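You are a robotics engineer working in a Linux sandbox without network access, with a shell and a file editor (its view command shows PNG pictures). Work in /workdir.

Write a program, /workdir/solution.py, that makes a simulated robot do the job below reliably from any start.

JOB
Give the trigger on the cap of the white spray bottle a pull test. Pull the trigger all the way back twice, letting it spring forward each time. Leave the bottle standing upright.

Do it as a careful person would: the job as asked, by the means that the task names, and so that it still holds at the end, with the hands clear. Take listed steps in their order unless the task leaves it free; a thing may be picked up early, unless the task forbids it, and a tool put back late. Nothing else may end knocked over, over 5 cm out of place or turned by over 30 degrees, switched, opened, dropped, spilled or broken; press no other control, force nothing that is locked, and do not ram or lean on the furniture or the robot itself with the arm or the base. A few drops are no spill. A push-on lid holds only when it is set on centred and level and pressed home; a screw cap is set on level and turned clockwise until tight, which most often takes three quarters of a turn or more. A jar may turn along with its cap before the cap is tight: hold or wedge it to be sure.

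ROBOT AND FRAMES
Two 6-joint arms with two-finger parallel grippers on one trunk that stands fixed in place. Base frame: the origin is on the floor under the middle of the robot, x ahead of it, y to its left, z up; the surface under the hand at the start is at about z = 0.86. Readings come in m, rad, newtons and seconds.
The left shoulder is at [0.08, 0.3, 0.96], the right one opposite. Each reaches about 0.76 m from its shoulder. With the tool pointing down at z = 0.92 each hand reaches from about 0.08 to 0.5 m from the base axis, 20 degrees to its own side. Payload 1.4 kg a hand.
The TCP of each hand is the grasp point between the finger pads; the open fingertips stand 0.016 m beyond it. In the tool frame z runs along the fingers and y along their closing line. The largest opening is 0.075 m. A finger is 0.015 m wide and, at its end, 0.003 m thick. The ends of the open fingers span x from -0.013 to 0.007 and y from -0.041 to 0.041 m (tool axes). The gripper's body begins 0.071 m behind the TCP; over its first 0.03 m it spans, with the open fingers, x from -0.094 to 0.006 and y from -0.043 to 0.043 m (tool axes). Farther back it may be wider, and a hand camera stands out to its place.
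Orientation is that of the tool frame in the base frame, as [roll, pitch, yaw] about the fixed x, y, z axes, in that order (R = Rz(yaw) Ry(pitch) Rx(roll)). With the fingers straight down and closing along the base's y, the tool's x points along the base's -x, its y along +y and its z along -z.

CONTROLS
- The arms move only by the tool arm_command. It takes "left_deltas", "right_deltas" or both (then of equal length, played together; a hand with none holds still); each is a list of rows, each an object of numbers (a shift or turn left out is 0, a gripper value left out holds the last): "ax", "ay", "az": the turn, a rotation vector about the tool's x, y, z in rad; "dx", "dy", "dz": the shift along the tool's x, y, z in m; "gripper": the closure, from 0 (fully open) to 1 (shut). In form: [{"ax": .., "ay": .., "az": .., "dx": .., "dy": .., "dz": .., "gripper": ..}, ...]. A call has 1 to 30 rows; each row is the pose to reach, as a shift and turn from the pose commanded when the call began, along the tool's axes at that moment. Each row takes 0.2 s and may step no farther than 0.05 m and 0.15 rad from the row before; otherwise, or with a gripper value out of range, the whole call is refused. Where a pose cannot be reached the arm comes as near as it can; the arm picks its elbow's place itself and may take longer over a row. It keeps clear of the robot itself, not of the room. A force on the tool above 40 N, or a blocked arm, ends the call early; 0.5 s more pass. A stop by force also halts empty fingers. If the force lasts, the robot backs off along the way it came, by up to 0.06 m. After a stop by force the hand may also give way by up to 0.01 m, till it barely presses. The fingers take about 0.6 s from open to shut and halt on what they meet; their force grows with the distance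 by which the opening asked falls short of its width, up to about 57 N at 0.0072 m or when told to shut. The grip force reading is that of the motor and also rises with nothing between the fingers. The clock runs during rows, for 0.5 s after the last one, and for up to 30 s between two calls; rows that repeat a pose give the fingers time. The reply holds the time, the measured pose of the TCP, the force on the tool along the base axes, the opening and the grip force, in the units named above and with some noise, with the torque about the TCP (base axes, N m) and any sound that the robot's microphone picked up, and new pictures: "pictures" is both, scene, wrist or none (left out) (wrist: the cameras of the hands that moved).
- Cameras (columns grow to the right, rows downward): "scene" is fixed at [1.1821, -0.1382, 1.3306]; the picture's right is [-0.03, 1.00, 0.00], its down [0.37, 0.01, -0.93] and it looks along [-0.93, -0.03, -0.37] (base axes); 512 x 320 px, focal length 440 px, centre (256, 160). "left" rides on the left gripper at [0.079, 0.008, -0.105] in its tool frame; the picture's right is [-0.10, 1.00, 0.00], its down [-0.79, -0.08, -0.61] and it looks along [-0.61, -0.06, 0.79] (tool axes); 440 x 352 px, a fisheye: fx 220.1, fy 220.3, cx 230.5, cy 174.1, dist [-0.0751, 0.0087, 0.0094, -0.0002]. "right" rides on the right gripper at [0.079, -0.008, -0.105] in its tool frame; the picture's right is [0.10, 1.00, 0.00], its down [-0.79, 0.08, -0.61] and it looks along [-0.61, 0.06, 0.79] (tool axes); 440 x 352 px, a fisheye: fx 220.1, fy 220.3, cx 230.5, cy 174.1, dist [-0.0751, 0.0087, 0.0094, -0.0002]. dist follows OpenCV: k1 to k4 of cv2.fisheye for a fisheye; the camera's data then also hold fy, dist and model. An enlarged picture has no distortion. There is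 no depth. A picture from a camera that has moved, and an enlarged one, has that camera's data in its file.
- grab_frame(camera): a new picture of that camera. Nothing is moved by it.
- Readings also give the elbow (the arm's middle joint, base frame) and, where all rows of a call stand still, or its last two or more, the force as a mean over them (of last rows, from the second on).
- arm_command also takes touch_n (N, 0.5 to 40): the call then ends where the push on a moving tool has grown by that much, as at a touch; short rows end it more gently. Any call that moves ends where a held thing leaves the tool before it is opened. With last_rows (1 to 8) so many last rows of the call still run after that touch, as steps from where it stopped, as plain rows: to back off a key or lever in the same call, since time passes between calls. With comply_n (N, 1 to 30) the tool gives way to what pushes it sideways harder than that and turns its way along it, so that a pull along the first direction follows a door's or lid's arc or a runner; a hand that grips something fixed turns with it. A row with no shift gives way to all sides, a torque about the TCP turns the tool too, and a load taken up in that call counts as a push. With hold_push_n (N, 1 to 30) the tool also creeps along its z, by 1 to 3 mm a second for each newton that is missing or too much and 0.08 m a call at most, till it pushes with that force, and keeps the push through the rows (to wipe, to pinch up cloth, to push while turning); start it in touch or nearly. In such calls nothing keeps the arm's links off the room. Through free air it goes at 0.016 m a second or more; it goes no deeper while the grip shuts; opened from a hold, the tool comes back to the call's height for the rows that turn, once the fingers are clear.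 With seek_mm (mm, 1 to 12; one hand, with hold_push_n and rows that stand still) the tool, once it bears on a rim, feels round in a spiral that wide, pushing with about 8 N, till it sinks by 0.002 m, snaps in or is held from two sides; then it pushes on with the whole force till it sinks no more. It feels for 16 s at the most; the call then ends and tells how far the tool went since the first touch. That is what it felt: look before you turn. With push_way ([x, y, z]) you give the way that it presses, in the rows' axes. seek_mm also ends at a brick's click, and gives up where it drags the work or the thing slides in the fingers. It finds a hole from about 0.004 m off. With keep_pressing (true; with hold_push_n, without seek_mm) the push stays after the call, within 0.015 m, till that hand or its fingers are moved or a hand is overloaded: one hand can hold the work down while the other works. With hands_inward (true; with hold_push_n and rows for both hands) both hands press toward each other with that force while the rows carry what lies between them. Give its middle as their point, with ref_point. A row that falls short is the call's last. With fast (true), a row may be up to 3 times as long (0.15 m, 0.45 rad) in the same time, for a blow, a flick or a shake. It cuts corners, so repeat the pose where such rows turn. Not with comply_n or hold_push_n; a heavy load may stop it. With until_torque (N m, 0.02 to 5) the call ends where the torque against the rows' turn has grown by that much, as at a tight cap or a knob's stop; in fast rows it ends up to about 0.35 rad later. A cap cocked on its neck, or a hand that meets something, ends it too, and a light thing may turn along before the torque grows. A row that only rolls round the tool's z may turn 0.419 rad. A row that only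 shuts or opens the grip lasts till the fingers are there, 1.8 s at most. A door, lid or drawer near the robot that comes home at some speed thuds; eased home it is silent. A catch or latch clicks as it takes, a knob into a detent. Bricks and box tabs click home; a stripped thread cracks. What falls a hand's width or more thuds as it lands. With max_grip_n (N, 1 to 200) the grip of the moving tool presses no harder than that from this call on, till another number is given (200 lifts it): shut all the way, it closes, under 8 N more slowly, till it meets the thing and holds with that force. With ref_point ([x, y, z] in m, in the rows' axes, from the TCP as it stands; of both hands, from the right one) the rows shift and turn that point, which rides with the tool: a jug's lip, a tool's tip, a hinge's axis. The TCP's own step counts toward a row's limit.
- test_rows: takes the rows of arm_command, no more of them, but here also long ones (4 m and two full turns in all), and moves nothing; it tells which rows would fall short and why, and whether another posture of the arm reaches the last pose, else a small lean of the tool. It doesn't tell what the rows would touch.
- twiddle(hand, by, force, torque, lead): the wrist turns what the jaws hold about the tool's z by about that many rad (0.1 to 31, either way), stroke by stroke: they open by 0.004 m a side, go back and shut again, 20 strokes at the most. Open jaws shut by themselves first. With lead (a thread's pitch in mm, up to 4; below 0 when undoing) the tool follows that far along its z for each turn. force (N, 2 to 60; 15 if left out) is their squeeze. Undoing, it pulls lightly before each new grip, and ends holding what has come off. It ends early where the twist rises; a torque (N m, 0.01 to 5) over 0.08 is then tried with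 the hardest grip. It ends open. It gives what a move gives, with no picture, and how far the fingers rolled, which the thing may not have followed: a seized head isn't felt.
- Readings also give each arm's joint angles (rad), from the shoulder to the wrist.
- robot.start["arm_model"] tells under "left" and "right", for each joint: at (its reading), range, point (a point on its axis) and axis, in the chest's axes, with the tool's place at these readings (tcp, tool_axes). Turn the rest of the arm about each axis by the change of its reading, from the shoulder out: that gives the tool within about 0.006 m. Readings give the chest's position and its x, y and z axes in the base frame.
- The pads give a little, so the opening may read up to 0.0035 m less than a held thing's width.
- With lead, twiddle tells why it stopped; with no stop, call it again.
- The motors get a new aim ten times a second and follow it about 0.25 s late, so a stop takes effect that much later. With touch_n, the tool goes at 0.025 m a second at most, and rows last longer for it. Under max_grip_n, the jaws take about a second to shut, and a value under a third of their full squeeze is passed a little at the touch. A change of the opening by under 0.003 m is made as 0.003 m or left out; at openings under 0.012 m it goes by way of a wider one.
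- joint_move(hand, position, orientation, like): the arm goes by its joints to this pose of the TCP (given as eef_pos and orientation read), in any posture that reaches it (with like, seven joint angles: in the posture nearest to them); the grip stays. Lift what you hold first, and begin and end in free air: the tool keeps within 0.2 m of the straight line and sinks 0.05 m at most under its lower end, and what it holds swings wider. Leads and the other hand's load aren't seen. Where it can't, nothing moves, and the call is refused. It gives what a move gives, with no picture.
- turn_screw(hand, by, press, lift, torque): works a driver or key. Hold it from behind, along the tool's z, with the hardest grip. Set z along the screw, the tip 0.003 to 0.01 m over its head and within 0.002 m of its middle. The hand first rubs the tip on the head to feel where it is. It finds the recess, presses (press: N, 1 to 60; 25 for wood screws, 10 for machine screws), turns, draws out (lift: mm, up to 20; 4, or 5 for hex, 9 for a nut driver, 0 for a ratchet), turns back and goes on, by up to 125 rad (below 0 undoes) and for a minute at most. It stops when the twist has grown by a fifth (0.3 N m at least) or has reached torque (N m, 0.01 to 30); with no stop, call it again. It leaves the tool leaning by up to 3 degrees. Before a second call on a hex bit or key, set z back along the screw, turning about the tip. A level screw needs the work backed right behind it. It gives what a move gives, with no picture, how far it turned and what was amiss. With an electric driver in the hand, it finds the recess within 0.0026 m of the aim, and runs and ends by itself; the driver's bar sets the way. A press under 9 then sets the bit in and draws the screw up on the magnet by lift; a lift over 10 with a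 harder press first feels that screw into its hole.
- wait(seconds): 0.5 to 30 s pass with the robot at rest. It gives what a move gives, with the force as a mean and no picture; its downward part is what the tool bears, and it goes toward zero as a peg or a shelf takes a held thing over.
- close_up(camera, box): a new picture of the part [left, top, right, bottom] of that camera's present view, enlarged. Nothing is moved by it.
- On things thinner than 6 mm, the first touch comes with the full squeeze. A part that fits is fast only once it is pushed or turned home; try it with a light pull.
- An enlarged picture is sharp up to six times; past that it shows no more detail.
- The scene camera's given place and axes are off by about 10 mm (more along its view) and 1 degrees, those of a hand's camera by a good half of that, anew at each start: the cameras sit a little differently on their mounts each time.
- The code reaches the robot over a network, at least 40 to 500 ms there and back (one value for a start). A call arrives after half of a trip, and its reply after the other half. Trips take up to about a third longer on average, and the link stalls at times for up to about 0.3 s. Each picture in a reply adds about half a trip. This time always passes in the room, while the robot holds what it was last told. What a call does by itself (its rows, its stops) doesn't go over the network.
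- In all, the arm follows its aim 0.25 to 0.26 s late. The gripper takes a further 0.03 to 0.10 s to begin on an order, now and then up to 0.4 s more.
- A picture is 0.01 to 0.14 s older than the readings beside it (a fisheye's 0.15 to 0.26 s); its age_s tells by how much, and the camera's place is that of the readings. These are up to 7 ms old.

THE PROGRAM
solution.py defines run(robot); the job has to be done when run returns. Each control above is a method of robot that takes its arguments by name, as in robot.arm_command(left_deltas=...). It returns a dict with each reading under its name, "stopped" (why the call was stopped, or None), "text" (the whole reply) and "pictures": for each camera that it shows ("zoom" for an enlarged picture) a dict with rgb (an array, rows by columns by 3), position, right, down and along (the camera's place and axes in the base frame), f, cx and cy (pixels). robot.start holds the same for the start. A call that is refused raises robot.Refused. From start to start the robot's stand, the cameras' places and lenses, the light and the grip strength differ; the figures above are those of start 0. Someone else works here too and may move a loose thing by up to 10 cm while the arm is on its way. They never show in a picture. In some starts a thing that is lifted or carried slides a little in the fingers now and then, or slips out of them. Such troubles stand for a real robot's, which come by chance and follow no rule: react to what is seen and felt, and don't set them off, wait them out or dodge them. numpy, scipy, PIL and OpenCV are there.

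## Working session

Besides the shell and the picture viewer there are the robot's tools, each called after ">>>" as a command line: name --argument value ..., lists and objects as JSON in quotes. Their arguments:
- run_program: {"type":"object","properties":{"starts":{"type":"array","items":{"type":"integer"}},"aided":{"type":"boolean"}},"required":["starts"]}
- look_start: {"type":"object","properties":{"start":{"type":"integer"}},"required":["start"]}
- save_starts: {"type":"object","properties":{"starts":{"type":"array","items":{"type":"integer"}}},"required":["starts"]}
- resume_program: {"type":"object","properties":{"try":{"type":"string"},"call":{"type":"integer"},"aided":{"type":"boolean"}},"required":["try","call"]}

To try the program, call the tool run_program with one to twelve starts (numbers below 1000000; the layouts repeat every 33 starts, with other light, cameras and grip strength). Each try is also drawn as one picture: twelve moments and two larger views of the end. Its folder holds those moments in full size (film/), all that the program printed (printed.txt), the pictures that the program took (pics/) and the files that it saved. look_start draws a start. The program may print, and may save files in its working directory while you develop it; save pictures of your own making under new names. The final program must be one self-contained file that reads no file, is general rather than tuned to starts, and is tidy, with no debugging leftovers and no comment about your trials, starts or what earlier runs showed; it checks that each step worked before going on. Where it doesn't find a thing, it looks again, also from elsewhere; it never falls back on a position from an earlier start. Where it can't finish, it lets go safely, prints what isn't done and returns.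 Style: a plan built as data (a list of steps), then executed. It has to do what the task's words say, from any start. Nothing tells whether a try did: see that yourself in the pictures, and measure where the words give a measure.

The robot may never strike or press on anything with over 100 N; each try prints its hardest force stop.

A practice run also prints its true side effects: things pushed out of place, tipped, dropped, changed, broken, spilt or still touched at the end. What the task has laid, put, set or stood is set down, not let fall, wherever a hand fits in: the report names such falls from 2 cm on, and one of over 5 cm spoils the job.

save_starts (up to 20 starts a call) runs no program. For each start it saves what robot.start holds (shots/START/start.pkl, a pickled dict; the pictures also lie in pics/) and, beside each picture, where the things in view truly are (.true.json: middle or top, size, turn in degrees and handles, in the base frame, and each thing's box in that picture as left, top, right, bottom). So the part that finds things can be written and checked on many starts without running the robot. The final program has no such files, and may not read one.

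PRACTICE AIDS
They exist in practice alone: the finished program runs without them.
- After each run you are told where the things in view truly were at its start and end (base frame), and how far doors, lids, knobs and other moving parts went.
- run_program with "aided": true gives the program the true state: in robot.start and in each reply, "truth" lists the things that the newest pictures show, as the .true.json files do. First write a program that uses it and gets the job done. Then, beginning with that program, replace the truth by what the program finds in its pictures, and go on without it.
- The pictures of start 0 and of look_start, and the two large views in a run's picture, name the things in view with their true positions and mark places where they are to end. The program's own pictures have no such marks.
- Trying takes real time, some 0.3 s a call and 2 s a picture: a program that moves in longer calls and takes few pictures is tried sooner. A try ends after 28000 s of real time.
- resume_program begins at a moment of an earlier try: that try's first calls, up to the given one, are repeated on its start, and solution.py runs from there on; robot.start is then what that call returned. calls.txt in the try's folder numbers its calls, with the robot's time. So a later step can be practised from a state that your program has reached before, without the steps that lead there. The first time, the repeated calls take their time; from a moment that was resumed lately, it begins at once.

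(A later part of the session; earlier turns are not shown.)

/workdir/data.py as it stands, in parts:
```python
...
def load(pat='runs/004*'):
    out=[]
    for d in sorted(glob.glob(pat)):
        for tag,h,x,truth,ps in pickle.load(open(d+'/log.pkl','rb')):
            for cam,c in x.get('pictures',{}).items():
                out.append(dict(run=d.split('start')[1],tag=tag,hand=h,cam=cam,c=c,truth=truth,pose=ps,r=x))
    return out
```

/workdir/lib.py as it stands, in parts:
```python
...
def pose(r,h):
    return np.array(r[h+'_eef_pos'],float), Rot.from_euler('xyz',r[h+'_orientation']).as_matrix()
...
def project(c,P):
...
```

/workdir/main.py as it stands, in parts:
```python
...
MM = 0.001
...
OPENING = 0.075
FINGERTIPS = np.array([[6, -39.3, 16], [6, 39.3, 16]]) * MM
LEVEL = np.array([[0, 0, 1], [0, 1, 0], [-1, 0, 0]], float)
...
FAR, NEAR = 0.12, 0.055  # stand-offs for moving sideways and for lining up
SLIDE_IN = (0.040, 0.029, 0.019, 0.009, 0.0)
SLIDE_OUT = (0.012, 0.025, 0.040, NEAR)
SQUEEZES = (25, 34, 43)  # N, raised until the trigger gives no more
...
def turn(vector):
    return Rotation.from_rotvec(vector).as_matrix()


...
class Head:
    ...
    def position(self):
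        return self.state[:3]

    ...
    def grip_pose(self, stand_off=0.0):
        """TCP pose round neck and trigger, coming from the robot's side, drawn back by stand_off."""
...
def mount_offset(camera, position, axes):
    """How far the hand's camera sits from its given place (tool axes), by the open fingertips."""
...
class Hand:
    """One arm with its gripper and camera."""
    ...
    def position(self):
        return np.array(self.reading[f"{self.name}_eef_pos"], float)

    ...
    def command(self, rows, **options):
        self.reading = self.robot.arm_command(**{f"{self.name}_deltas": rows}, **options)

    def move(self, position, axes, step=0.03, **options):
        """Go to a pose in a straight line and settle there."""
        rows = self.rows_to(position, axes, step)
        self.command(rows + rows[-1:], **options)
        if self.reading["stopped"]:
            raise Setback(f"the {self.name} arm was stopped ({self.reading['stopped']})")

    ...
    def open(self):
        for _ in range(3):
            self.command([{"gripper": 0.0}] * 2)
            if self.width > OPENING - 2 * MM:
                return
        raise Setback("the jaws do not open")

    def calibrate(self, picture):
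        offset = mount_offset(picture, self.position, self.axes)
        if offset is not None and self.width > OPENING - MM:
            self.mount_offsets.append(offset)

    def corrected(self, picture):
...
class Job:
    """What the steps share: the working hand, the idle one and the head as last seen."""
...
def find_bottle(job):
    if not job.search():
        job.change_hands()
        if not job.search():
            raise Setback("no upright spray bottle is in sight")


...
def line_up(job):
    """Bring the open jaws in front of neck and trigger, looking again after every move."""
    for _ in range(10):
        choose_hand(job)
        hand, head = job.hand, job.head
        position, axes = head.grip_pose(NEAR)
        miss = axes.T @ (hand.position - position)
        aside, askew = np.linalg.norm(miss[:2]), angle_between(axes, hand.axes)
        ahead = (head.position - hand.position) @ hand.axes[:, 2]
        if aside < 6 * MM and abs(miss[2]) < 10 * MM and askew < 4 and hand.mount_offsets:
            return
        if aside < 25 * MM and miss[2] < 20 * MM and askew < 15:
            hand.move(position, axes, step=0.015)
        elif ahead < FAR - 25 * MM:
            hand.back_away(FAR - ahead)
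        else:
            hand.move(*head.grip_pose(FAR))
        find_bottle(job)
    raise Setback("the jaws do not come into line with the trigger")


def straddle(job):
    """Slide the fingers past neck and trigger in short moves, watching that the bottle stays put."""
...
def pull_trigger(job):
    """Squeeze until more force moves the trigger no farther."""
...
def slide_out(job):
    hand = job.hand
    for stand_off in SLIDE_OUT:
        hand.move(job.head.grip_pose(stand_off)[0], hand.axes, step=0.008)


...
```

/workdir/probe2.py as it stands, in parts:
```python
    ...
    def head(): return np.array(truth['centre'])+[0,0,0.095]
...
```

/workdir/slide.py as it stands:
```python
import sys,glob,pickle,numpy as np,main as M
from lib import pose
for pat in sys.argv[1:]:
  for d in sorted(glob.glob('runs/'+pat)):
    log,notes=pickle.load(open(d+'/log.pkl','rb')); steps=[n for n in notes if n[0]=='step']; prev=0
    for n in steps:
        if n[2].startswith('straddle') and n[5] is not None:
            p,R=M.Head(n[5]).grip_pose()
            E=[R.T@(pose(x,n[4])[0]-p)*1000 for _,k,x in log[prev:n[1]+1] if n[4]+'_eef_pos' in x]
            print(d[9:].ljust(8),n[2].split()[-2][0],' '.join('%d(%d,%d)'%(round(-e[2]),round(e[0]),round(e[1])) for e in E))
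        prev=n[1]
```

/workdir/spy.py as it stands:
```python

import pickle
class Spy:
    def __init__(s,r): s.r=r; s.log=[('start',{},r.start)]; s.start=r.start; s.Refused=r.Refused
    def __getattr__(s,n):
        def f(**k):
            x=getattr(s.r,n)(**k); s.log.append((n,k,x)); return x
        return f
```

```bash
cd /workdir && cat > cal.py <<'E'
import sys,glob,pickle,numpy as np,main as M,cv2
from lib import pose
tiles=[]
for pat in sys.argv[1:]:
  for d in sorted(glob.glob('runs/'+pat)):
    log,notes=pickle.load(open(d+'/log.pkl','rb')); S=[]
    last=log[0][2]
    for i,(n,k,x) in enumerate(log):
        if 'left_eef_pos' in x and n in('start','arm_command'): last=x
        if n in('start','grab_frame') and 'left' in x['pictures']:
            c=x['pictures']['left']; p,R=pose(last,'left'); S.append((i,M.mount_offset(c,p,R),c,p,R))
    med=np.median([s[1] for s in S if s[1] is not None],0)
    print(d[5:],(med*1000).round(1),' '.join('-' if s[1] is None else '%.1f'%(np.linalg.norm(s[1]-med)*1000) for s in S))
    for i,o,c,p,R in S:
        if o is None or np.linalg.norm(o-med)>0.004:
            im=c['rgb'].copy(); px=M.project(c,M.FINGERTIPS@R.T+p-R@med); u,v=px.mean(0).astype(int)
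            im=cv2.resize(im[max(v-50,0):v+70,u-110:u+110],None,fx=2,fy=2)
            cv2.putText(im,'%s %d %s'%(d[9:],i,None if o is None else ((o-med)*1000).round(0)),(2,14),0,0.5,(255,255,0),1); tiles.append(im)
if tiles:
    while len(tiles)%3: tiles.append(tiles[0]*0)
    cv2.imwrite('cal.png',np.vstack([np.hstack(tiles[i:i+3]) for i in range(0,len(tiles),3)])[...,::-1])
E
python cal.py '009*' '010*'
```

```text
009_start19 [-4.3 -5.5  2.5] 1.5 0.4 0.3 1.0 0.2 0.2 0.7 0.4
009_start24 [ 6.4  0.4 -6.6] 1.1 0.0 0.4 0.4 0.3 0.3 0.4 0.0
009_start3 [ 5.6 -0.7  3.1] 2.1 0.4 0.1 0.4 15.5 14.7 0.1 0.6
009_start7 [-3.3  4.4 11.1] 1.3 0.4 0.2 0.5 0.2 0.2 0.7 0.7
010_start10 [ 3.5  5.2 -7.4] 1.8 0.5 0.4 0.1 0.2 0.2 0.3 0.3 0.1 0.2 0.6
010_start11 [-0.4  5.4  5.4] 1.6 0.4 0.2 0.5 0.2 0.2 0.4 0.2
010_start13 [-4.9 -8.1  2.3] 2.0 0.4 0.2 0.3 0.3 0.3 1.0 0.6
010_start16 [-9.2  0.7  6.6] 1.7 1.0 0.6 0.2 0.3 0.2 0.2 0.4 0.2 0.5
010_start20 [ 9.6 -1.2 -4.4] 1.9 0.2 0.5 0.3 0.2 0.2 11.1 0.1
010_start21 [-3.   3.8  3.6] - 0.8 0.4 0.2 1.0 1.1 0.4 0.3
010_start22 [ 0.9 -2.9  5.4] 0.8 0.2 0.2 0.5 12.3 13.1 0.2 0.3
010_start25 [-5.2 -3.9  2.5] 2.5 0.4 0.7 0.6 0.2 0.3 0.3 0.6
010_start5 [  0.2   3.7 -11.3] 1.5 0.2 0.0 0.1 0.2 0.1 0.6 0.7
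010_start9 [ 8.1 -2.8 -8.1] 1.3 0.3 0.2 0.3 - - - 1.2
```

View /workdir/cal.png

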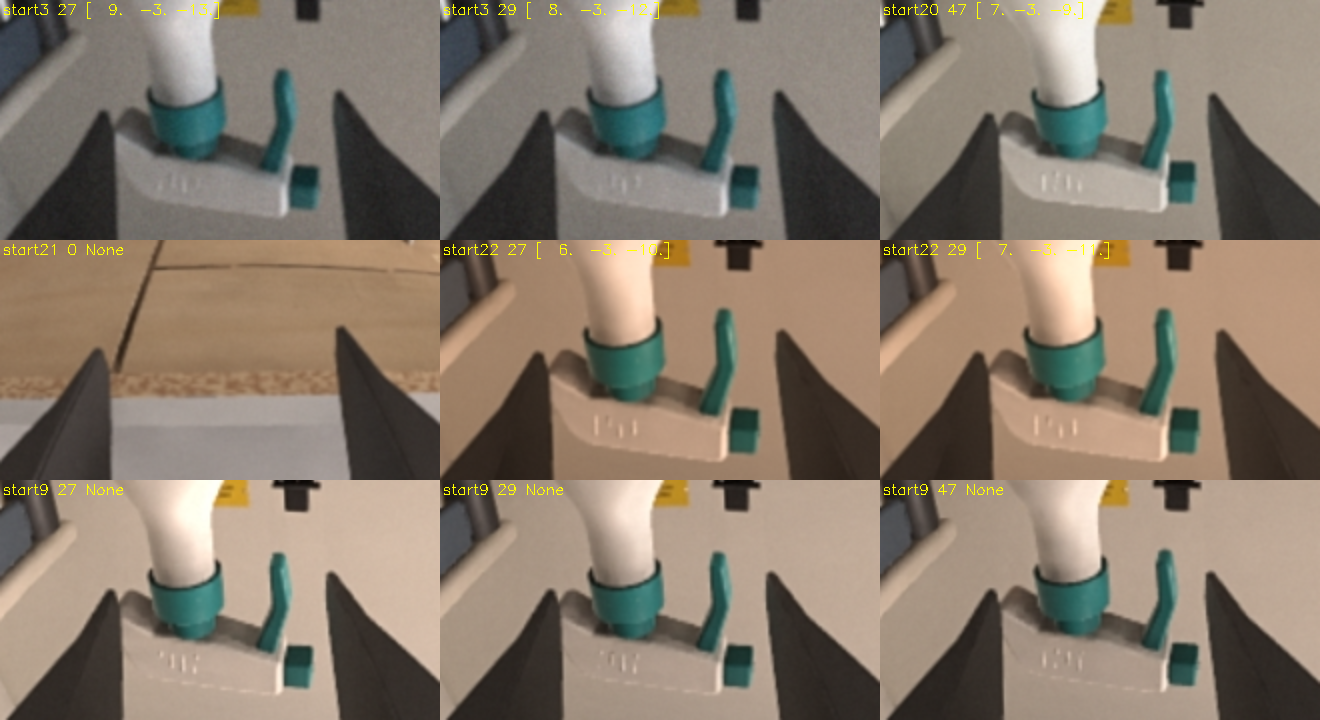

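```bash
cd /workdir && cp main.py main_v1.py && python - <<'E'
s=open('main.py').read()
def rep(a,b):
    global s
    assert s.count(a)==1,(a,s.count(a)); s=s.replace(a,b)
rep('''SLIDE_OUT = (0.012, 0.025, 0.040, NEAR)''','''SLIDE_OUT = (0.012, 0.025, 0.040, 0.075, FAR)''')
rep('''        offset = mount_offset(picture, self.position, self.axes)
        if offset is not None and self.width > OPENING - MM:
            self.mount_offsets.append(offset)
''','''        """Gather three readings of the camera's mount, so that their median can drop a bad one."""
        if len(self.mount_offsets) < 3 and self.width > OPENING - MM:
            offset = mount_offset(picture, self.position, self.axes)
            if offset is not None:
                self.mount_offsets.append(offset)
''')
rep('''            hand.move(position, axes, step=0.015)
        elif''','''            # The first leg takes up the joints' friction, the second makes good what that cost.
            hand.move((hand.position + position) / 2, axes, step=0.015)
            hand.move(position, axes, step=0.015)
        elif''')
rep('''        hand.move(job.head.grip_pose(stand_off)[0], hand.axes, step=0.008)''','''        hand.move(job.head.grip_pose(stand_off)[0], hand.axes, step=0.01)''')
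open('main.py','w').write(s)
E
cat > stress_tail.py <<'E'
import pickle, contextlib, io
_run=run; _look=Hand.look; NOTES=[]
def _l(self,guess=None):
    h=_look(self,guess); NOTES.append(('look',len(self.robot.log)-1,self.name,None if h is None else (h.state,h.match),self.position,self.axes,list(self.mount_offsets))); return h
Hand.look=_l
_attempt=attempt
def attempt(robot,name,action,job):
    ok=_attempt(robot,name,action,job)
    NOTES.append(('step',len(robot.log)-1,name,ok,job.hand.name,None if job.head is None else job.head.state,job.hand.position,job.hand.axes,list(job.hand.mount_offsets))); return ok

def carry(raw,dx,dy,yaw):
    """really put the bottle elsewhere, then go back to the start pose"""
    r=Spy(raw); job=Job(r); h=job.hand; p0,R0=h.position,h.axes
    find_bottle(job); line_up(job); straddle(job); pull_trigger(job)
    p,R=h.position,h.axes; T=turn([0,0,np.radians(yaw)]); o=job.head.position
    def go(p,R,step):
        for _ in range(4):
            try: h.move(p,R,step=step); return
            except Setback as e: print('prelude',e)
    up=np.array([0,0,.025]); q=o+T@(p-o)+[dx,dy,0]
    go(p+up,R,.008); go(q+up,T@R,.01); go(q+up*.4,T@R,.004); go(q+up*.05,T@R,.003)
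    h.open(); h.command([{}]*3)
    for s in (.012,.025,.04,.07): go(q-s*(T@R)[:,2],T@R,.008)
    go(np.array([min(h.position[0],.33),h.position[1],1.07]),h.axes,.02)
    go(np.array([.33,.3,1.06]),turn([0,.3,0])@LEVEL,.03); go(p0+[-.02,0,.08],R0,.03); go(p0,R0,.02)
    st=dict(h.reading); st['pictures']={c:raw.grab_frame(camera=c)['pictures'][c] for c in('left','right')}
    return st

class Shifty(Spy):
    """makes the bottle seem to jump by d: the hand is secretly moved by -d and all readings by +d"""
    def __init__(s,r,when,d): Spy.__init__(s,r); s.when=when; s.d=np.array(d,float); s.off=np.zeros(3); s.n=0; s.last=r.start
    def __getattr__(s,n):
        def f(**k):
            if n=='arm_command':
                s.n+=1
                if s.n==s.when:
                    R=Rotation.from_euler('xyz',s.last['left_orientation']).as_matrix(); v=-R.T@s.d
                    s.r.arm_command(left_deltas=[dict(zip(('dx','dy','dz'),map(float,v*t))) for t in np.r_[np.linspace(.125,1,8),1]]); s.off=s.d
            x=dict(getattr(s.r,n)(**k))
            if 'left_eef_pos' in x: s.last=x; x['left_eef_pos']=list(np.array(x['left_eef_pos'])+s.off)
            if x.get('pictures'): x['pictures']={c:{**p,'position':p['position']+s.off} for c,p in x['pictures'].items()}
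            s.log.append((n,k,x)); return x
        return f

def run(robot):
    key=min(MODES,key=lambda k:np.linalg.norm(np.array(k)-robot.start['pictures']['scene']['position'])); mode=MODES[key]
    out=io.StringIO(); spy=Spy(robot)
    try:
        with contextlib.redirect_stdout(out):
            if mode[0]=='carry':
                with contextlib.redirect_stdout(io.StringIO()): st=carry(robot,*mode[1:])
                spy.start=st; spy.log=[('start',{},st)]; NOTES.clear()
            elif mode[0]=='shift': spy=Shifty(robot,*mode[1:])
            print(mode); _run(spy)
    finally:
        open('out.txt','w').write(out.getvalue()); pickle.dump((spy.log,NOTES),open('log.pkl','wb'))
E
cat > mkstress.py <<'E'
import sys,pickle,ast
modes=ast.literal_eval(sys.argv[1])
M={tuple(float(v) for v in pickle.load(open('shots/%d/start.pkl'%s,'rb'))['pictures']['scene']['position']):m for s,m in modes.items()}
open('solution.py','w').write(open('main.py').read()+open('spy.py').read()+'\nMODES=%r\n'%M+open('stress_tail.py').read())
E
python - <<'E'
import json,glob
for s in range(40):
    for f in glob.glob('/workdir/shots/%d/pics/*scene*.true.json'%s):
        t=json.load(open(f)); t=t if isinstance(t,list) else t.get('things',t)
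        b=[x for x in t if x.get('name')=='spray bottle']
        print(s,b[0]['middle'][:2] if b else None,end='; ')
E
```

```text
Traceback (most recent call last):
  File "<stdin>", line 6, in <module>
KeyError: 'middle'
```

```bash
cd /workdir && python - <<'E'
import json,glob
for s in range(40):
    for f in glob.glob('/workdir/shots/%d/pics/*scene*.true.json'%s):
        t=json.load(open(f)); t=t if isinstance(t,list) else t.get('things',t)
        b=[x for x in t if x.get('name')=='spray bottle']
        if s==0: print(b)
        print(s,[v for k,v in b[0].items() if isinstance(v,list)][0][:2] if b else None,end='; ')
E
```

```text
[{'name': 'spray bottle', 'centre': [0.59, -0.097, 0.995], 'size': [0.111, 0.058, 0.27], 'yaw': -90.0, 'tilt': 0, 'foot_top_z': [0.86, 1.13], 'box': [255, 138, 332, 307]}]
0 [0.59, -0.097]; 1 [0.54, -0.047]; 2 [0.64, -0.097]; 3 [0.59, -0.097]; 4 [0.54, -0.047]; 5 [0.59, -0.047]; 6 [0.59, -0.097]; 7 [0.54, -0.047]; 8 [0.59, -0.047]; 9 [0.59, -0.097]; 10 [0.54, -0.047]; 11 [0.59, -0.047]; 12 [0.54, -0.047]; 13 [0.59, -0.047]; 14 [0.54, -0.047]; 15 [0.59, -0.047]; 16 [0.54, -0.047]; 17 [0.59, -0.047]; 18 [0.54, -0.047]; 19 [0.64, -0.097]; 20 [0.59, -0.047]; 21 [0.64, -0.097]; 22 [0.59, -0.047]; 23 [0.59, -0.047]; 24 [0.64, 0.003]; 25 [0.59, -0.047]; 26 [0.59, -0.047]; 27 [0.59, -0.047]; 28 [0.59, -0.047]; 29 [0.59, -0.047]; 30 [0.59, -0.047]; 31 [0.59, -0.047]; 32 [0.59, -0.047]; 33 [0.59, -0.097]; 34 [0.54, -0.047]; 35 [0.64, -0.097]; 36 [0.59, -0.097]; 37 [0.54, -0.047]; 38 [0.59, -0.047]; 39 [0.59, -0.097]; 
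```

```bash
cd /workdir && python - <<'E'
s=open('stress_tail.py').read()
s=s.replace("def carry(raw,dx,dy,yaw):","def carry(raw,dx,dy,yaw,side=1):").replace("job=Job(r); h=job.hand;","job=Job(r)\n    if side<0: job.hand,job.idle_hand=job.idle_hand,job.hand\n    h=job.hand;").replace("np.array([.33,.3,1.06])","np.array([.33,.3*side,1.06])")
open('stress_tail.py','w').write(s)
E
python mkstress.py "{1:('carry',-0.09,0,0),2:('carry',0.04,-0.09,0,-1),0:('carry',0,-0.1,25,-1),5:('shift',4,(0,-0.09,0)),8:('shift',5,(-0.04,0.05,0)),11:('shift',7,(0.01,0.03,0)),13:('shift',9,(0.03,0,0)),15:('shift',11,(0.06,0,0))}" && python -c "import solution"
```

```text
(no output)
```

>>> run_program --starts '[1,2,0,5,8,11,13,15]'

```text
start 1: the program ran to its end; ended at 130 s after 96 calls; force stops 0; side effects: spray bottle was pushed out of place; picture: runs/011_start1/film.png
truly, at the start (base frame, m): spray bottle trigger middle [0.54, -0.011, 1.085], turned to -0.0 degrees (shut 0.0, open 20.0); spray bottle middle [0.54, -0.047, 0.995], turned -90.0 degrees; new carriage bolt middle [0.69, 0.473, 0.868], turned -90.0 degrees; new carriage bolt middle [0.69, 0.507, 0.868], turned -90.0 degrees; start button middle [0.737, -0.195, 0.926], slid to -0.0 (shut 0.0, open 0.003); new carriage bolt middle [0.69, 0.541, 0.868], turned -90.0 degrees; top supply drawer middle [0.552, 0.601, 0.713], slid to 0.0 (shut 0.0, open 0.36); new carriage bolt middle [0.69, 0.575, 0.868], turned -90.0 degrees; program dial middle [0.8, -0.249, 0.932], turned to 0.0 degrees (shut 0.0, open 90.0); router power switch middle [0.8, -0.195, 0.932], turned to 0.0 degrees (shut 0.0, open 90.0); oil tin middle [0.82, 0.445, 0.89], turned -90.0 degrees
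truly, at the end (base frame, m): spray bottle trigger middle [0.475, 0.003, 1.085], turned to -0.0 degrees (shut 0.0, open 20.0); spray bottle middle [0.488, -0.031, 0.995], turned -69.0 degrees; stop button middle [0.737, -0.255, 0.935], slid to 0.0 (shut 0.0, open 0.005); program dial middle [0.8, -0.249, 0.932], turned to 0.0 degrees (shut 0.0, open 90.0); router power switch middle [0.8, -0.195, 0.932], turned to 0.0 degrees (shut 0.0, open 90.0); new carriage bolt middle [0.69, 0.473, 0.868], turned -90.0 degrees; new carriage bolt middle [0.69, 0.507, 0.868], turned -90.0 degrees
truly, parts that move: spray bottle trigger turns from 0 (shut) to 20 (open) degrees: -0 at the start, -0 to 20 on the way, -0 at the end; start button slides from 0 (shut) to 3 (open) mm: -0 at the start, -0 to -0 on the way, -0 at the end; top supply drawer slides from 0 (shut) to 360 (open) mm: 0 at the start, 0 to 0 on the way, 0 at the end; program dial turns from 0 (shut) to 90 (open) degrees: 0 at the start, 0 to 0 on the way, 0 at the end; router power switch turns from 0 (shut) to 90 (open) degrees: 0 at the start, 0 to 0 on the way, 0 at the end; stop button slides from 0 (shut) to 5 (open) mm: 0 at the start, 0 to 0 on the way, 0 at the end; second hold-down clamp turns from 0 (shut) to 90 (open) degrees: 0 at the start, 0 to 0 on the way, 0 at the end; first clamp stud slides from 0 (shut) to 3 (open) mm: 0 at the start, 0 to 0 on the way, 0 at the end

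start 2: the program ran to its end; ended at 151 s after 99 calls; force stops 0; side effects: spray bottle was pushed out of place; picture: runs/011_start2/film.png
truly, at the start (base frame, m): spray bottle trigger middle [0.64, -0.061, 1.085], turned to -0.0 degrees (shut 0.0, open 20.0); spray bottle middle [0.64, -0.097, 0.995], turned -90.0 degrees; top supply drawer middle [0.652, 0.551, 0.713], slid to 0.0 (shut 0.0, open 0.36); new carriage bolt middle [0.79, 0.423, 0.868], turned -90.0 degrees; new carriage bolt middle [0.79, 0.457, 0.868], turned -90.0 degrees; new carriage bolt middle [0.79, 0.491, 0.868], turned -90.0 degrees; stop button middle [0.837, -0.305, 0.935], slid to 0.0 (shut 0.0, open 0.005); start button middle [0.837, -0.245, 0.926], slid to -0.0 (shut 0.0, open 0.003)
truly, at the end (base frame, m): spray bottle trigger middle [0.644, -0.157, 1.085], turned to -0.0 degrees (shut 0.0, open 20.0); spray bottle middle [0.655, -0.192, 0.995], turned -71.0 degrees
truly, parts that move: spray bottle trigger turns from 0 (shut) to 20 (open) degrees: -0 at the start, -0 to 20 on the way, -0 at the end; top supply drawer slides from 0 (shut) to 360 (open) mm: 0 at the start, 0 to 0 on the way, 0 at the end; stop button slides from 0 (shut) to 5 (open) mm: 0 at the start, 0 to 0 on the way, 0 at the end; start button slides from 0 (shut) to 3 (open) mm: -0 at the start, -0 to -0 on the way, -0 at the end; second hold-down clamp turns from 0 (shut) to 90 (open) degrees: 0 at the start, 0 to 0 on the way, 0 at the end; router power switch turns from 0 (shut) to 90 (open) degrees: 0 at the start, 0 to 0 on the way, 0 at the end; program dial turns from 0 (shut) to 90 (open) degrees: 0 at the start, 0 to 0 on the way, 0 at the end

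start 0: the program ran to its end; ended at 135 s after 102 calls; force stops 0; side effects: spray bottle was pushed out of place; picture: runs/011_start0/film.png
truly, at the start (base frame, m): spray bottle trigger middle [0.59, -0.061, 1.085], turned to -0.0 degrees (shut 0.0, open 20.0); spray bottle middle [0.59, -0.097, 0.995], turned -90.0 degrees; new carriage bolt middle [0.74, 0.423, 0.868], turned -90.0 degrees; top supply drawer middle [0.602, 0.551, 0.713], slid to 0.0 (shut 0.0, open 0.36); new carriage bolt middle [0.74, 0.457, 0.868], turned -90.0 degrees; new carriage bolt middle [0.74, 0.491, 0.868], turned -90.0 degrees; start button middle [0.787, -0.245, 0.926], slid to -0.0 (shut 0.0, open 0.003); new carriage bolt middle [0.74, 0.525, 0.868], turned -90.0 degrees
truly, at the end (base frame, m): spray bottle trigger middle [0.575, -0.152, 1.085], turned to -0.0 degrees (shut 0.0, open 20.0); spray bottle middle [0.591, -0.185, 0.995], turned -65.0 degrees; new carriage bolt middle [0.74, 0.423, 0.868], turned -90.0 degrees; stop button middle [0.787, -0.305, 0.935], slid to 0.0 (shut 0.0, open 0.005); new carriage bolt middle [0.74, 0.457, 0.868], turned -90.0 degrees
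truly, parts that move: spray bottle trigger turns from 0 (shut) to 20 (open) degrees: -0 at the start, -0 to 20 on the way, -0 at the end; top supply drawer slides from 0 (shut) to 360 (open) mm: 0 at the start, 0 to 0 on the way, 0 at the end; start button slides from 0 (shut) to 3 (open) mm: -0 at the start, -0 to -0 on the way, -0 at the end; stop button slides from 0 (shut) to 5 (open) mm: 0 at the start, 0 to 0 on the way, 0 at the end; second hold-down clamp turns from 0 (shut) to 90 (open) degrees: 0 at the start, 0 to 0 on the way, 0 at the end; router power switch turns from 0 (shut) to 90 (open) degrees: 0 at the start, 0 to 0 on the way, 0 at the end; program dial turns from 0 (shut) to 90 (open) degrees: 0 at the start, 0 to 0 on the way, 0 at the end; first clamp stud slides from 0 (shut) to 3 (open) mm: 0 at the start, 0 to 0 on the way, 0 at the end

start 5: the program ran to its end; ended at 75 s after 68 calls; force stops 0; side effects: none; picture: runs/011_start5/film.png
truly, at the start (base frame, m): spray bottle trigger middle [0.59, -0.011, 1.085], turned to -0.0 degrees (shut 0.0, open 20.0); spray bottle middle [0.59, -0.047, 0.995], turned -90.0 degrees; new carriage bolt middle [0.74, 0.473, 0.868], turned -90.0 degrees; new carriage bolt middle [0.74, 0.507, 0.868], turned -90.0 degrees; top supply drawer middle [0.602, 0.601, 0.713], slid to 0.0 (shut 0.0, open 0.36); start button middle [0.787, -0.195, 0.926], slid to -0.0 (shut 0.0, open 0.003); new carriage bolt middle [0.74, 0.541, 0.868], turned -90.0 degrees; new carriage bolt middle [0.74, 0.575, 0.868], turned -90.0 degrees
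truly, at the end (base frame, m): spray bottle trigger middle [0.59, -0.01, 1.085], turned to -0.0 degrees (shut 0.0, open 20.0); spray bottle middle [0.591, -0.047, 0.995], turned -89.0 degrees; stop button middle [0.787, -0.255, 0.935], slid to 0.0 (shut 0.0, open 0.005); new carriage bolt middle [0.74, 0.473, 0.868], turned -90.0 degrees; new carriage bolt middle [0.74, 0.507, 0.868], turned -90.0 degrees; new carriage bolt middle [0.74, 0.541, 0.868], turned -90.0 degrees
truly, parts that move: spray bottle trigger turns from 0 (shut) to 20 (open) degrees: -0 at the start, -0 to 20 on the way, -0 at the end; top supply drawer slides from 0 (shut) to 360 (open) mm: 0 at the start, 0 to 0 on the way, 0 at the end; start button slides from 0 (shut) to 3 (open) mm: -0 at the start, -0 to -0 on the way, -0 at the end; stop button slides from 0 (shut) to 5 (open) mm: 0 at the start, 0 to 0 on the way, 0 at the end; second hold-down clamp turns from 0 (shut) to 90 (open) degrees: 0 at the start, 0 to 0 on the way, 0 at the end; program dial turns from 0 (shut) to 90 (open) degrees: 0 at the start, 0 to 0 on the way, 0 at the end; first clamp stud slides from 0 (shut) to 3 (open) mm: 0 at the start, 0 to 0 on the way, 0 at the end

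start 8: the program ran to its end; ended at 237 s after 169 calls; force stops 0; side effects: none; picture: runs/011_start8/film.png
truly, at the start (base frame, m): spray bottle trigger middle [0.59, -0.011, 1.085], turned to -0.0 degrees (shut 0.0, open 20.0); spray bottle middle [0.59, -0.047, 0.995], turned -90.0 degrees; new carriage bolt middle [0.74, 0.473, 0.868], turned -90.0 degrees; new carriage bolt middle [0.74, 0.507, 0.868], turned -90.0 degrees; top supply drawer middle [0.602, 0.601, 0.713], slid to 0.0 (shut 0.0, open 0.36); start button middle [0.787, -0.195, 0.926], slid to -0.0 (shut 0.0, open 0.003); new carriage bolt middle [0.74, 0.541, 0.868], turned -90.0 degrees; new carriage bolt middle [0.74, 0.575, 0.868], turned -90.0 degrees
truly, at the end (base frame, m): spray bottle trigger middle [0.59, -0.011, 1.085], turned to -0.0 degrees (shut 0.0, open 20.0); spray bottle middle [0.59, -0.047, 0.995], turned -90.0 degrees; stop button middle [0.787, -0.255, 0.935], slid to 0.0 (shut 0.0, open 0.005); new carriage bolt middle [0.74, 0.473, 0.868], turned -90.0 degrees
truly, parts that move: spray bottle trigger turns from 0 (shut) to 20 (open) degrees: -0 at the start, -0 to -0 on the way, -0 at the end; top supply drawer slides from 0 (shut) to 360 (open) mm: 0 at the start, 0 to 0 on the way, 0 at the end; start button slides from 0 (shut) to 3 (open) mm: -0 at the start, -0 to -0 on the way, -0 at the end; stop button slides from 0 (shut) to 5 (open) mm: 0 at the start, 0 to 0 on the way, 0 at the end; second hold-down clamp turns from 0 (shut) to 90 (open) degrees: 0 at the start, 0 to 0 on the way, 0 at the end; program dial turns from 0 (shut) to 90 (open) degrees: 0 at the start, 0 to 0 on the way, 0 at the end; first hold-down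 clamp turns from 0 (shut) to 90 (open) degrees: 0 at the start, 0 to 0 on the way, 0 at the end

start 11: the program ran to its end; ended at 94 s after 73 calls; force stops 0; side effects: none; picture: runs/011_start11/film.png
truly, at the start (base frame, m): spray bottle trigger middle [0.59, -0.011, 1.085], turned to -0.0 degrees (shut 0.0, open 20.0); spray bottle middle [0.59, -0.047, 0.995], turned -90.0 degrees; new carriage bolt middle [0.74, 0.473, 0.868], turned -90.0 degrees; stop button middle [0.787, -0.255, 0.935], slid to 0.0 (shut 0.0, open 0.005); new carriage bolt middle [0.74, 0.507, 0.868], turned -90.0 degrees; top supply drawer middle [0.602, 0.601, 0.713], slid to 0.0 (shut 0.0, open 0.36); start button middle [0.787, -0.195, 0.926], slid to -0.0 (shut 0.0, open 0.003); new carriage bolt middle [0.74, 0.541, 0.868], turned -90.0 degrees; new carriage bolt middle [0.74, 0.575, 0.868], turned -90.0 degrees
truly, at the end (base frame, m): spray bottle trigger middle [0.59, -0.011, 1.085], turned to -0.0 degrees (shut 0.0, open 20.0); spray bottle middle [0.591, -0.048, 0.995], turned -89.0 degrees; stop button middle [0.787, -0.255, 0.935], slid to 0.0 (shut 0.0, open 0.005); start button middle [0.787, -0.195, 0.926], slid to -0.0 (shut 0.0, open 0.003)
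truly, parts that move: spray bottle trigger turns from 0 (shut) to 20 (open) degrees: -0 at the start, -0 to 20 on the way, -0 at the end; stop button slides from 0 (shut) to 5 (open) mm: 0 at the start, 0 to 0 on the way, 0 at the end; top supply drawer slides from 0 (shut) to 360 (open) mm: 0 at the start, 0 to 0 on the way, 0 at the end; start button slides from 0 (shut) to 3 (open) mm: -0 at the start, -0 to -0 on the way, -0 at the end; second hold-down clamp turns from 0 (shut) to 90 (open) degrees: 0 at the start, 0 to 0 on the way, 0 at the end; router power switch turns from 0 (shut) to 90 (open) degrees: 0 at the start, 0 to 0 on the way, 0 at the end; program dial turns from 0 (shut) to 90 (open) degrees: 0 at the start, 0 to 0 on the way, 0 at the end; first clamp stud slides from 0 (shut) to 3 (open) mm: 0 at the start, 0 to 0 on the way, 0 at the end

start 13: the program ran to its end; ended at 78 s after 72 calls; force stops 0; side effects: none; picture: runs/011_start13/film.png
truly, at the start (base frame, m): spray bottle trigger middle [0.59, -0.011, 1.085], turned to -0.0 degrees (shut 0.0, open 20.0); spray bottle middle [0.59, -0.047, 0.995], turned -90.0 degrees; new carriage bolt middle [0.74, 0.473, 0.868], turned -90.0 degrees; new carriage bolt middle [0.74, 0.507, 0.868], turned -90.0 degrees; top supply drawer middle [0.602, 0.601, 0.713], slid to 0.0 (shut 0.0, open 0.36); start button middle [0.787, -0.195, 0.926], slid to -0.0 (shut 0.0, open 0.003); new carriage bolt middle [0.74, 0.541, 0.868], turned -90.0 degrees; new carriage bolt middle [0.74, 0.575, 0.868], turned -90.0 degrees
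truly, at the end (base frame, m): spray bottle trigger middle [0.592, -0.012, 1.085], turned to -0.0 degrees (shut 0.0, open 20.0); spray bottle middle [0.592, -0.048, 0.995], turned -91.0 degrees; stop button middle [0.787, -0.255, 0.935], slid to 0.0 (shut 0.0, open 0.005)
truly, parts that move: spray bottle trigger turns from 0 (shut) to 20 (open) degrees: -0 at the start, -0 to 20 on the way, -0 at the end; top supply drawer slides from 0 (shut) to 360 (open) mm: 0 at the start, 0 to 0 on the way, 0 at the end; start button slides from 0 (shut) to 3 (open) mm: -0 at the start, -0 to -0 on the way, -0 at the end; stop button slides from 0 (shut) to 5 (open) mm: 0 at the start, 0 to 0 on the way, 0 at the end; second hold-down clamp turns from 0 (shut) to 90 (open) degrees: 0 at the start, 0 to 0 on the way, 0 at the end; program dial turns from 0 (shut) to 90 (open) degrees: 0 at the start, 0 to 0 on the way, 0 at the end; first clamp stud slides from 0 (shut) to 3 (open) mm: 0 at the start, 0 to 0 on the way, 0 at the end; first hold-down clamp turns from 0 (shut) to 90 (open) degrees: 0 at the start, 0 to 0 on the way, 0 at the end

start 15: the program ran to its end; ended at 99 s after 73 calls; force stops 0; side effects: none; picture: runs/011_start15/film.png
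truly, at the start (base frame, m): spray bottle trigger middle [0.59, -0.011, 1.085], turned to -0.0 degrees (shut 0.0, open 20.0); spray bottle middle [0.59, -0.047, 0.995], turned -90.0 degrees; new carriage bolt middle [0.74, 0.473, 0.868], turned -90.0 degrees; new carriage bolt middle [0.74, 0.507, 0.868], turned -90.0 degrees; start button middle [0.787, -0.195, 0.926], slid to -0.0 (shut 0.0, open 0.003); top supply drawer middle [0.602, 0.601, 0.713], slid to 0.0 (shut 0.0, open 0.36); new carriage bolt middle [0.74, 0.541, 0.868], turned -90.0 degrees; new carriage bolt middle [0.74, 0.575, 0.868], turned -90.0 degrees
truly, at the end (base frame, m): spray bottle trigger middle [0.593, -0.011, 1.085], turned to -0.0 degrees (shut 0.0, open 20.0); spray bottle middle [0.592, -0.047, 0.995], turned -91.0 degrees; stop button middle [0.787, -0.255, 0.935], slid to 0.0 (shut 0.0, open 0.005)
truly, parts that move: spray bottle trigger turns from 0 (shut) to 20 (open) degrees: -0 at the start, -0 to 20 on the way, -0 at the end; start button slides from 0 (shut) to 3 (open) mm: -0 at the start, -0 to -0 on the way, -0 at the end; top supply drawer slides from 0 (shut) to 360 (open) mm: 0 at the start, 0 to 0 on the way, 0 at the end; stop button slides from 0 (shut) to 5 (open) mm: 0 at the start, 0 to 0 on the way, 0 at the end; second hold-down clamp turns from 0 (shut) to 90 (open) degrees: 0 at the start, 0 to 0 on the way, 0 at the end; program dial turns from 0 (shut) to 90 (open) degrees: 0 at the start, 0 to 0 on the way, 0 at the end; first clamp stud slides from 0 (shut) to 3 (open) mm: 0 at the start, 0 to 0 on the way, 0 at the end; first hold-down clamp turns from 0 (shut) to 90 (open) degrees: 0 at the start, 0 to 0 on the way, 0 at the end
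```

```bash
cd /workdir && for d in runs/011*; do echo == $d; cut -c1-200 $d/out.txt; done; python slide.py '011*'; python report.py 011_start8 -v | head -30
```

```text
== runs/011_start0
('carry', 0, -0.1, 25, -1)
trigger at its rear stop: jaws 51.8 mm, 33 N
trigger forward again: -0.2 degrees
trigger at its rear stop: jaws 52.4 mm, 34 N
trigger forward again: -0.3 degrees
done: the trigger was pulled twice and the bottle stands upright
== runs/011_start1
('carry', -0.09, 0, 0)
trigger at its rear stop: jaws 52.5 mm, 34 N
trigger forward again: -0.4 degrees
trigger at its rear stop: jaws 51.2 mm, 35 N
trigger forward again: 0.1 degrees
done: the trigger was pulled twice and the bottle stands upright
== runs/011_start11
('shift', 7, (0.01, 0.03, 0))
could not straddle neck and trigger for the first pull: the bottle is no longer in front of the jaws
trigger at its rear stop: jaws 52.8 mm, 30 N
trigger forward again: -0.4 degrees
trigger at its rear stop: jaws 52.8 mm, 30 N
trigger forward again: -0.4 degrees
done: the trigger was pulled twice and the bottle stands upright
== runs/011_start13
('shift', 9, (0.03, 0, 0))
could not straddle neck and trigger for the first pull: the bottle is no longer in front of the jaws
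trigger at its rear stop: jaws 52.4 mm, 32 N
trigger forward again: 0.7 degrees
trigger at its rear stop: jaws 52.1 mm, 32 N
trigger forward again: 1.1 degrees
done: the trigger was pulled twice and the bottle stands upright
== runs/011_start15
('shift', 11, (0.06, 0, 0))
could not straddle neck and trigger for the first pull: the bottle is no longer in front of the jaws
trigger at its rear stop: jaws 52.1 mm, 32 N
trigger forward again: 0.2 degrees
trigger at its rear stop: jaws 52.6 mm, 32 N
trigger forward again: -0.3 degrees
done: the trigger was pulled twice and the bottle stands upright
== runs/011_start2
('carry', 0.04, -0.09, 0, -1)
trigger at its rear stop: jaws 52.5 mm, 34 N
trigger forward again: -0.1 degrees
trigger at its rear stop: jaws 51.4 mm, 34 N
trigger forward again: -0.0 degrees
done: the trigger was pulled twice and the bottle stands upright
== runs/011_start5
('shift', 4, (0, -0.09, 0))
trigger at its rear stop: jaws 52.5 mm, 31 N
trigger forward again: -0.3 degrees
trigger at its rear stop: jaws 52.7 mm, 31 N
trigger forward again: -0.3 degrees
done: the trigger was pulled twice and the bottle stands upright
== runs/011_start8
('shift', 5, (-0.04, 0.05, 0))
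could not pull the trigger back a first time: the trigger is not between the jaws
could not pull the trigger back a first time: the trigger is not between the jaws
could not pull the trigger back a first time: the trigger is not between the jaws
could not pull the trigger back a first time: the trigger is not between the jaws
could not pull the trigger back a first time: the trigger is not between the jaws
could not pull the trigger back a first time: the trigger is not between the jaws
could not pull the trigger back a first time: the trigger is not between the jaws
not done: find the bottle for the first pull; line up for the first pull; straddle neck and trigger for the first pull; pull the trigger back a first time; release the first pull; slide the fingers ou
start0   f 41(2,0) 29(-4,0) 28(0,0) 20(1,0) 9(-2,0) -1(0,0)
start0   s 40(-2,0) 29(2,1) 19(-4,0) 18(-1,0) 10(2,0) 0(-3,0) -1(-1,1)
start1   f 40(0,0) 29(0,0) 19(-1,-1) 10(1,0) 0(0,0)
start1   s 40(1,-1) 29(-1,0) 19(-2,1) 9(0,0) 0(1,0)
start11  f 41(0,0)
start11  f 41(1,-1) 29(-1,1) 20(0,-1) 8(0,1) 0(1,0)
start11  s 42(1,0) 29(0,0) 20(-1,-1) 9(1,0) 0(0,1)
start13  f 40(0,-1) 29(-1,0) 18(3,0)
start13  f 40(-1,0) 29(0,0) 19(0,0) 10(1,0) 0(0,0)
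start13  s 41(-1,-1) 29(0,0) 19(0,-1) 9(-1,0) 0(0,0)
start15  f 39(1,-1) 29(0,0) 20(-1,-1) 9(0,1) -1(3,0)
start15  f 40(0,-1) 28(-1,0) 19(1,-1) 9(-1,0) 1(0,1)
start15  s 40(0,0) 29(0,-1) 19(0,0) 9(0,0) -1(0,0)
start2   f 41(-3,1) 29(-1,1) 19(0,1) 8(0,0) 0(0,0)
start2   s 40(0,0) 29(1,1) 19(-1,0) 9(0,0) 0(0,0)
start5   f 41(1,-2) 29(-1,2) 20(0,-1) 8(1,1) 0(0,-1)
start5   s 42(0,2) 29(0,0) 20(0,-1) 8(1,0) 0(-1,0)
start8   f 41(1,0) 28(-2,-1) 21(2,1) 9(0,0) 0(-1,1)
start8   f 40(-1,-1) 29(0,2) 19(0,-1) 10(1,0) 1(-2,1)
start8   f 41(-11,-1) 39(-3,1) 29(6,-2) 28(0,0) 21(0,0) 9(-2,0) 1(1,1)
start8   f 41(-9,-2) 40(0,1) 30(1,0) 19(-2,0) 9(1,1) -1(-1,1)
start8   f 41(2,-2) 29(0,0) 20(0,0) 10(2,0) 0(0,1)
start8   f 41(-14,-1) 40(-2,0) 29(7,0) 28(2,1) 20(-4,0) 19(-1,-1) 9(1,0) 0(0,0)
start8   f 41(8,-1) 39(2,1) 29(-4,-2) 29(1,0) 19(-2,1) 9(0,0) 1(0,-1)
011_start8 r looks 23/23 minmatch 0.82 cal 1/24 dev 0.0 err[-0.5  1.2 -0.5] err[-1.6  0.7 -1.2] err[ 0.8  1.  -1.1] err[-1.5  0.9  0.7] err[-0.4  0.8 -0.4] err[-0.3  0.4 -0.5] err[ 0.2 -1.  -1.1] ov 0.64 n43 w[0.0,0.0,0.0,0.0,0.0,0.0,0.0] clicks 0 trig  ('shift', 5, (-0.04, 0.05, 0)) / could not pull the trigger back a first time: the trigger is not between the jaws / could not pull the trigger back a first time: the trigger is not between the jaws / could not pull the trigger back a first time: the trigger is not between the jaws / could not pull the trigger back a first time: the trigger is not between the jaws / could not pull the trigger back
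  look 5 left [0.352 0.052 1.058] (array([ 593.1,  -47.6, 1076.6]), [-3.4, 1.6, 1.4, -0.7], 0.93)
  look 9 left [ 0.475 -0.01   1.069] (array([ 587.8,  -46.9, 1077.3]), [-2.2, 2.5, 1.5, 0.8], 0.94)
  look 14 left [ 0.534 -0.021  1.068] (array([5.495e+02, 2.000e-01, 1.074e+03]), [-5.1, 3.0, 278.0, 0.0], 0.82)
  look 17 left [ 0.432 -0.002  1.063] (array([ 548.6,    1.4, 1078.7]), [-3.0, 0.2, 246.4, 2.7], 0.97)
  look 25 right [ 0.349 -0.051  1.059] (array([ 539.9,   -1.9, 1085.4]), [0.8, 0.9, 0.5, 1.0], 0.96)
  look 28 right [0.418 0.039 1.08 ] (array([ 541.2,   -5.1, 1081.5]), [-0.1, -0.9, 0.7, -1.8], 0.94)
  look 33 right [0.489 0.022 1.07 ] (array([ 538.2,   -2.1, 1082.7]), [0.7, -0.7, -1.2, -0.2], 0.93)
  FAIL 40 pull the trigger back a first time
  look 44 right [0.466 0.032 1.06 ] (array([ 5.3620e+02, -6.0000e-01,  1.0831e+03]), [0.7, -0.4, -0.7, -0.2], 0.94)
  look 49 right [0.483 0.025 1.08 ] (array([ 538. ,   -1.9, 1081.7]), [0.8, -0.0, -0.8, -0.3], 0.94)
  look 54 right [0.485 0.025 1.073] (array([ 538.9,   -2.6, 1082.8]), [0.4, -0.4, -0.5, -0.6], 0.94)
  FAIL 61 pull the trigger back a first time
  look 65 right [0.467 0.035 1.063] (array([ 5.3700e+02, -7.0000e-01,  1.0831e+03]), [0.6, -0.3, -0.3, -0.5], 0.92)
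  look 70 right [0.484 0.024 1.07 ] (array([ 538.4,   -2. , 1083.5]), [0.5, -0.5, -0.5, -0.4], 0.94)
  FAIL 79 pull the trigger back a first time
  look 83 right [0.467 0.035 1.063] (array([ 5.3640e+02, -9.0000e-01,  1.0829e+03]), [0.7, -0.3, -0.6, -0.4], 0.93)
  look 88 right [0.484 0.025 1.075] (array([ 538.6,   -2.6, 1083.2]), [0.7, -0.2, -0.5, -0.4], 0.95)
  FAIL 96 pull the trigger back a first time
  look 100 right [0.467 0.033 1.062] (array([ 5.366e+02, -6.000e-01,  1.083e+03]), [0.6, -0.2, -0.2, -0.6], 0.93)
  look 105 right [0.484 0.026 1.08 ] (array([ 538.7,   -2.5, 1082.9]), [0.5, -0.3, -0.4, -0.5], 0.92)
  look 110 right [0.485 0.025 1.077] (array([ 538.4,   -2.3, 1082.7]), [0.4, -0.5, -0.6, -0.4], 0.93)
  look 115 right [0.486 0.025 1.071] (array([ 538.3,   -2.2, 1082.2]), [0.6, -0.2, -0.4, -0.6], 0.94)
  FAIL 122 pull the trigger back a first time
  look 126 right [0.467 0.034 1.063] (array([ 5.3710e+02, -8.0000e-01,  1.0831e+03]), [0.6, -0.5, -0.5, -0.4], 0.93)
  look 131 right [0.484 0.024 1.07 ] (array([ 538. ,   -2.4, 1083.3]), [0.7, -0.3, -0.6, -0.2], 0.95)
  FAIL 141 pull the trigger back a first time
  look 145 right [0.466 0.033 1.064] (array([ 537. ,   -1.1, 1082.9]), [0.6, -0.4, -0.5, -0.6], 0.92)
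  look 150 right [0.484 0.026 1.081] (array([ 538.5,   -2.5, 1082.5]), [0.5, -0.3, -0.6, -0.4], 0.93)
  look 155 right [0.486 0.026 1.076] (array([ 539. ,   -2.5, 1082.9]), [0.2, -0.7, -0.4, -0.5], 0.91)
```

```bash
cd /workdir && python - <<'E'
import pickle,numpy as np,cv2
log,notes=pickle.load(open('runs/011_start8/log.pkl','rb'))
T=[]
for i in (13,14,16,17):
    n,k,x=log[i]; print(i,n,k if n!='arm_command' else '')
    for c in x.get('pictures',{}).values(): T.append(cv2.resize(c['rgb'],(440,352)))
cv2.imwrite('t.png',np.hstack(T)[...,::-1])
E
```

```text
13 grab_frame {'camera': 'left'}
14 close_up {'camera': 'left', 'box': [193, 88, 347, 243]}
16 grab_frame {'camera': 'left'}
17 close_up {'camera': 'left', 'box': [197, 75, 305, 184]}
```

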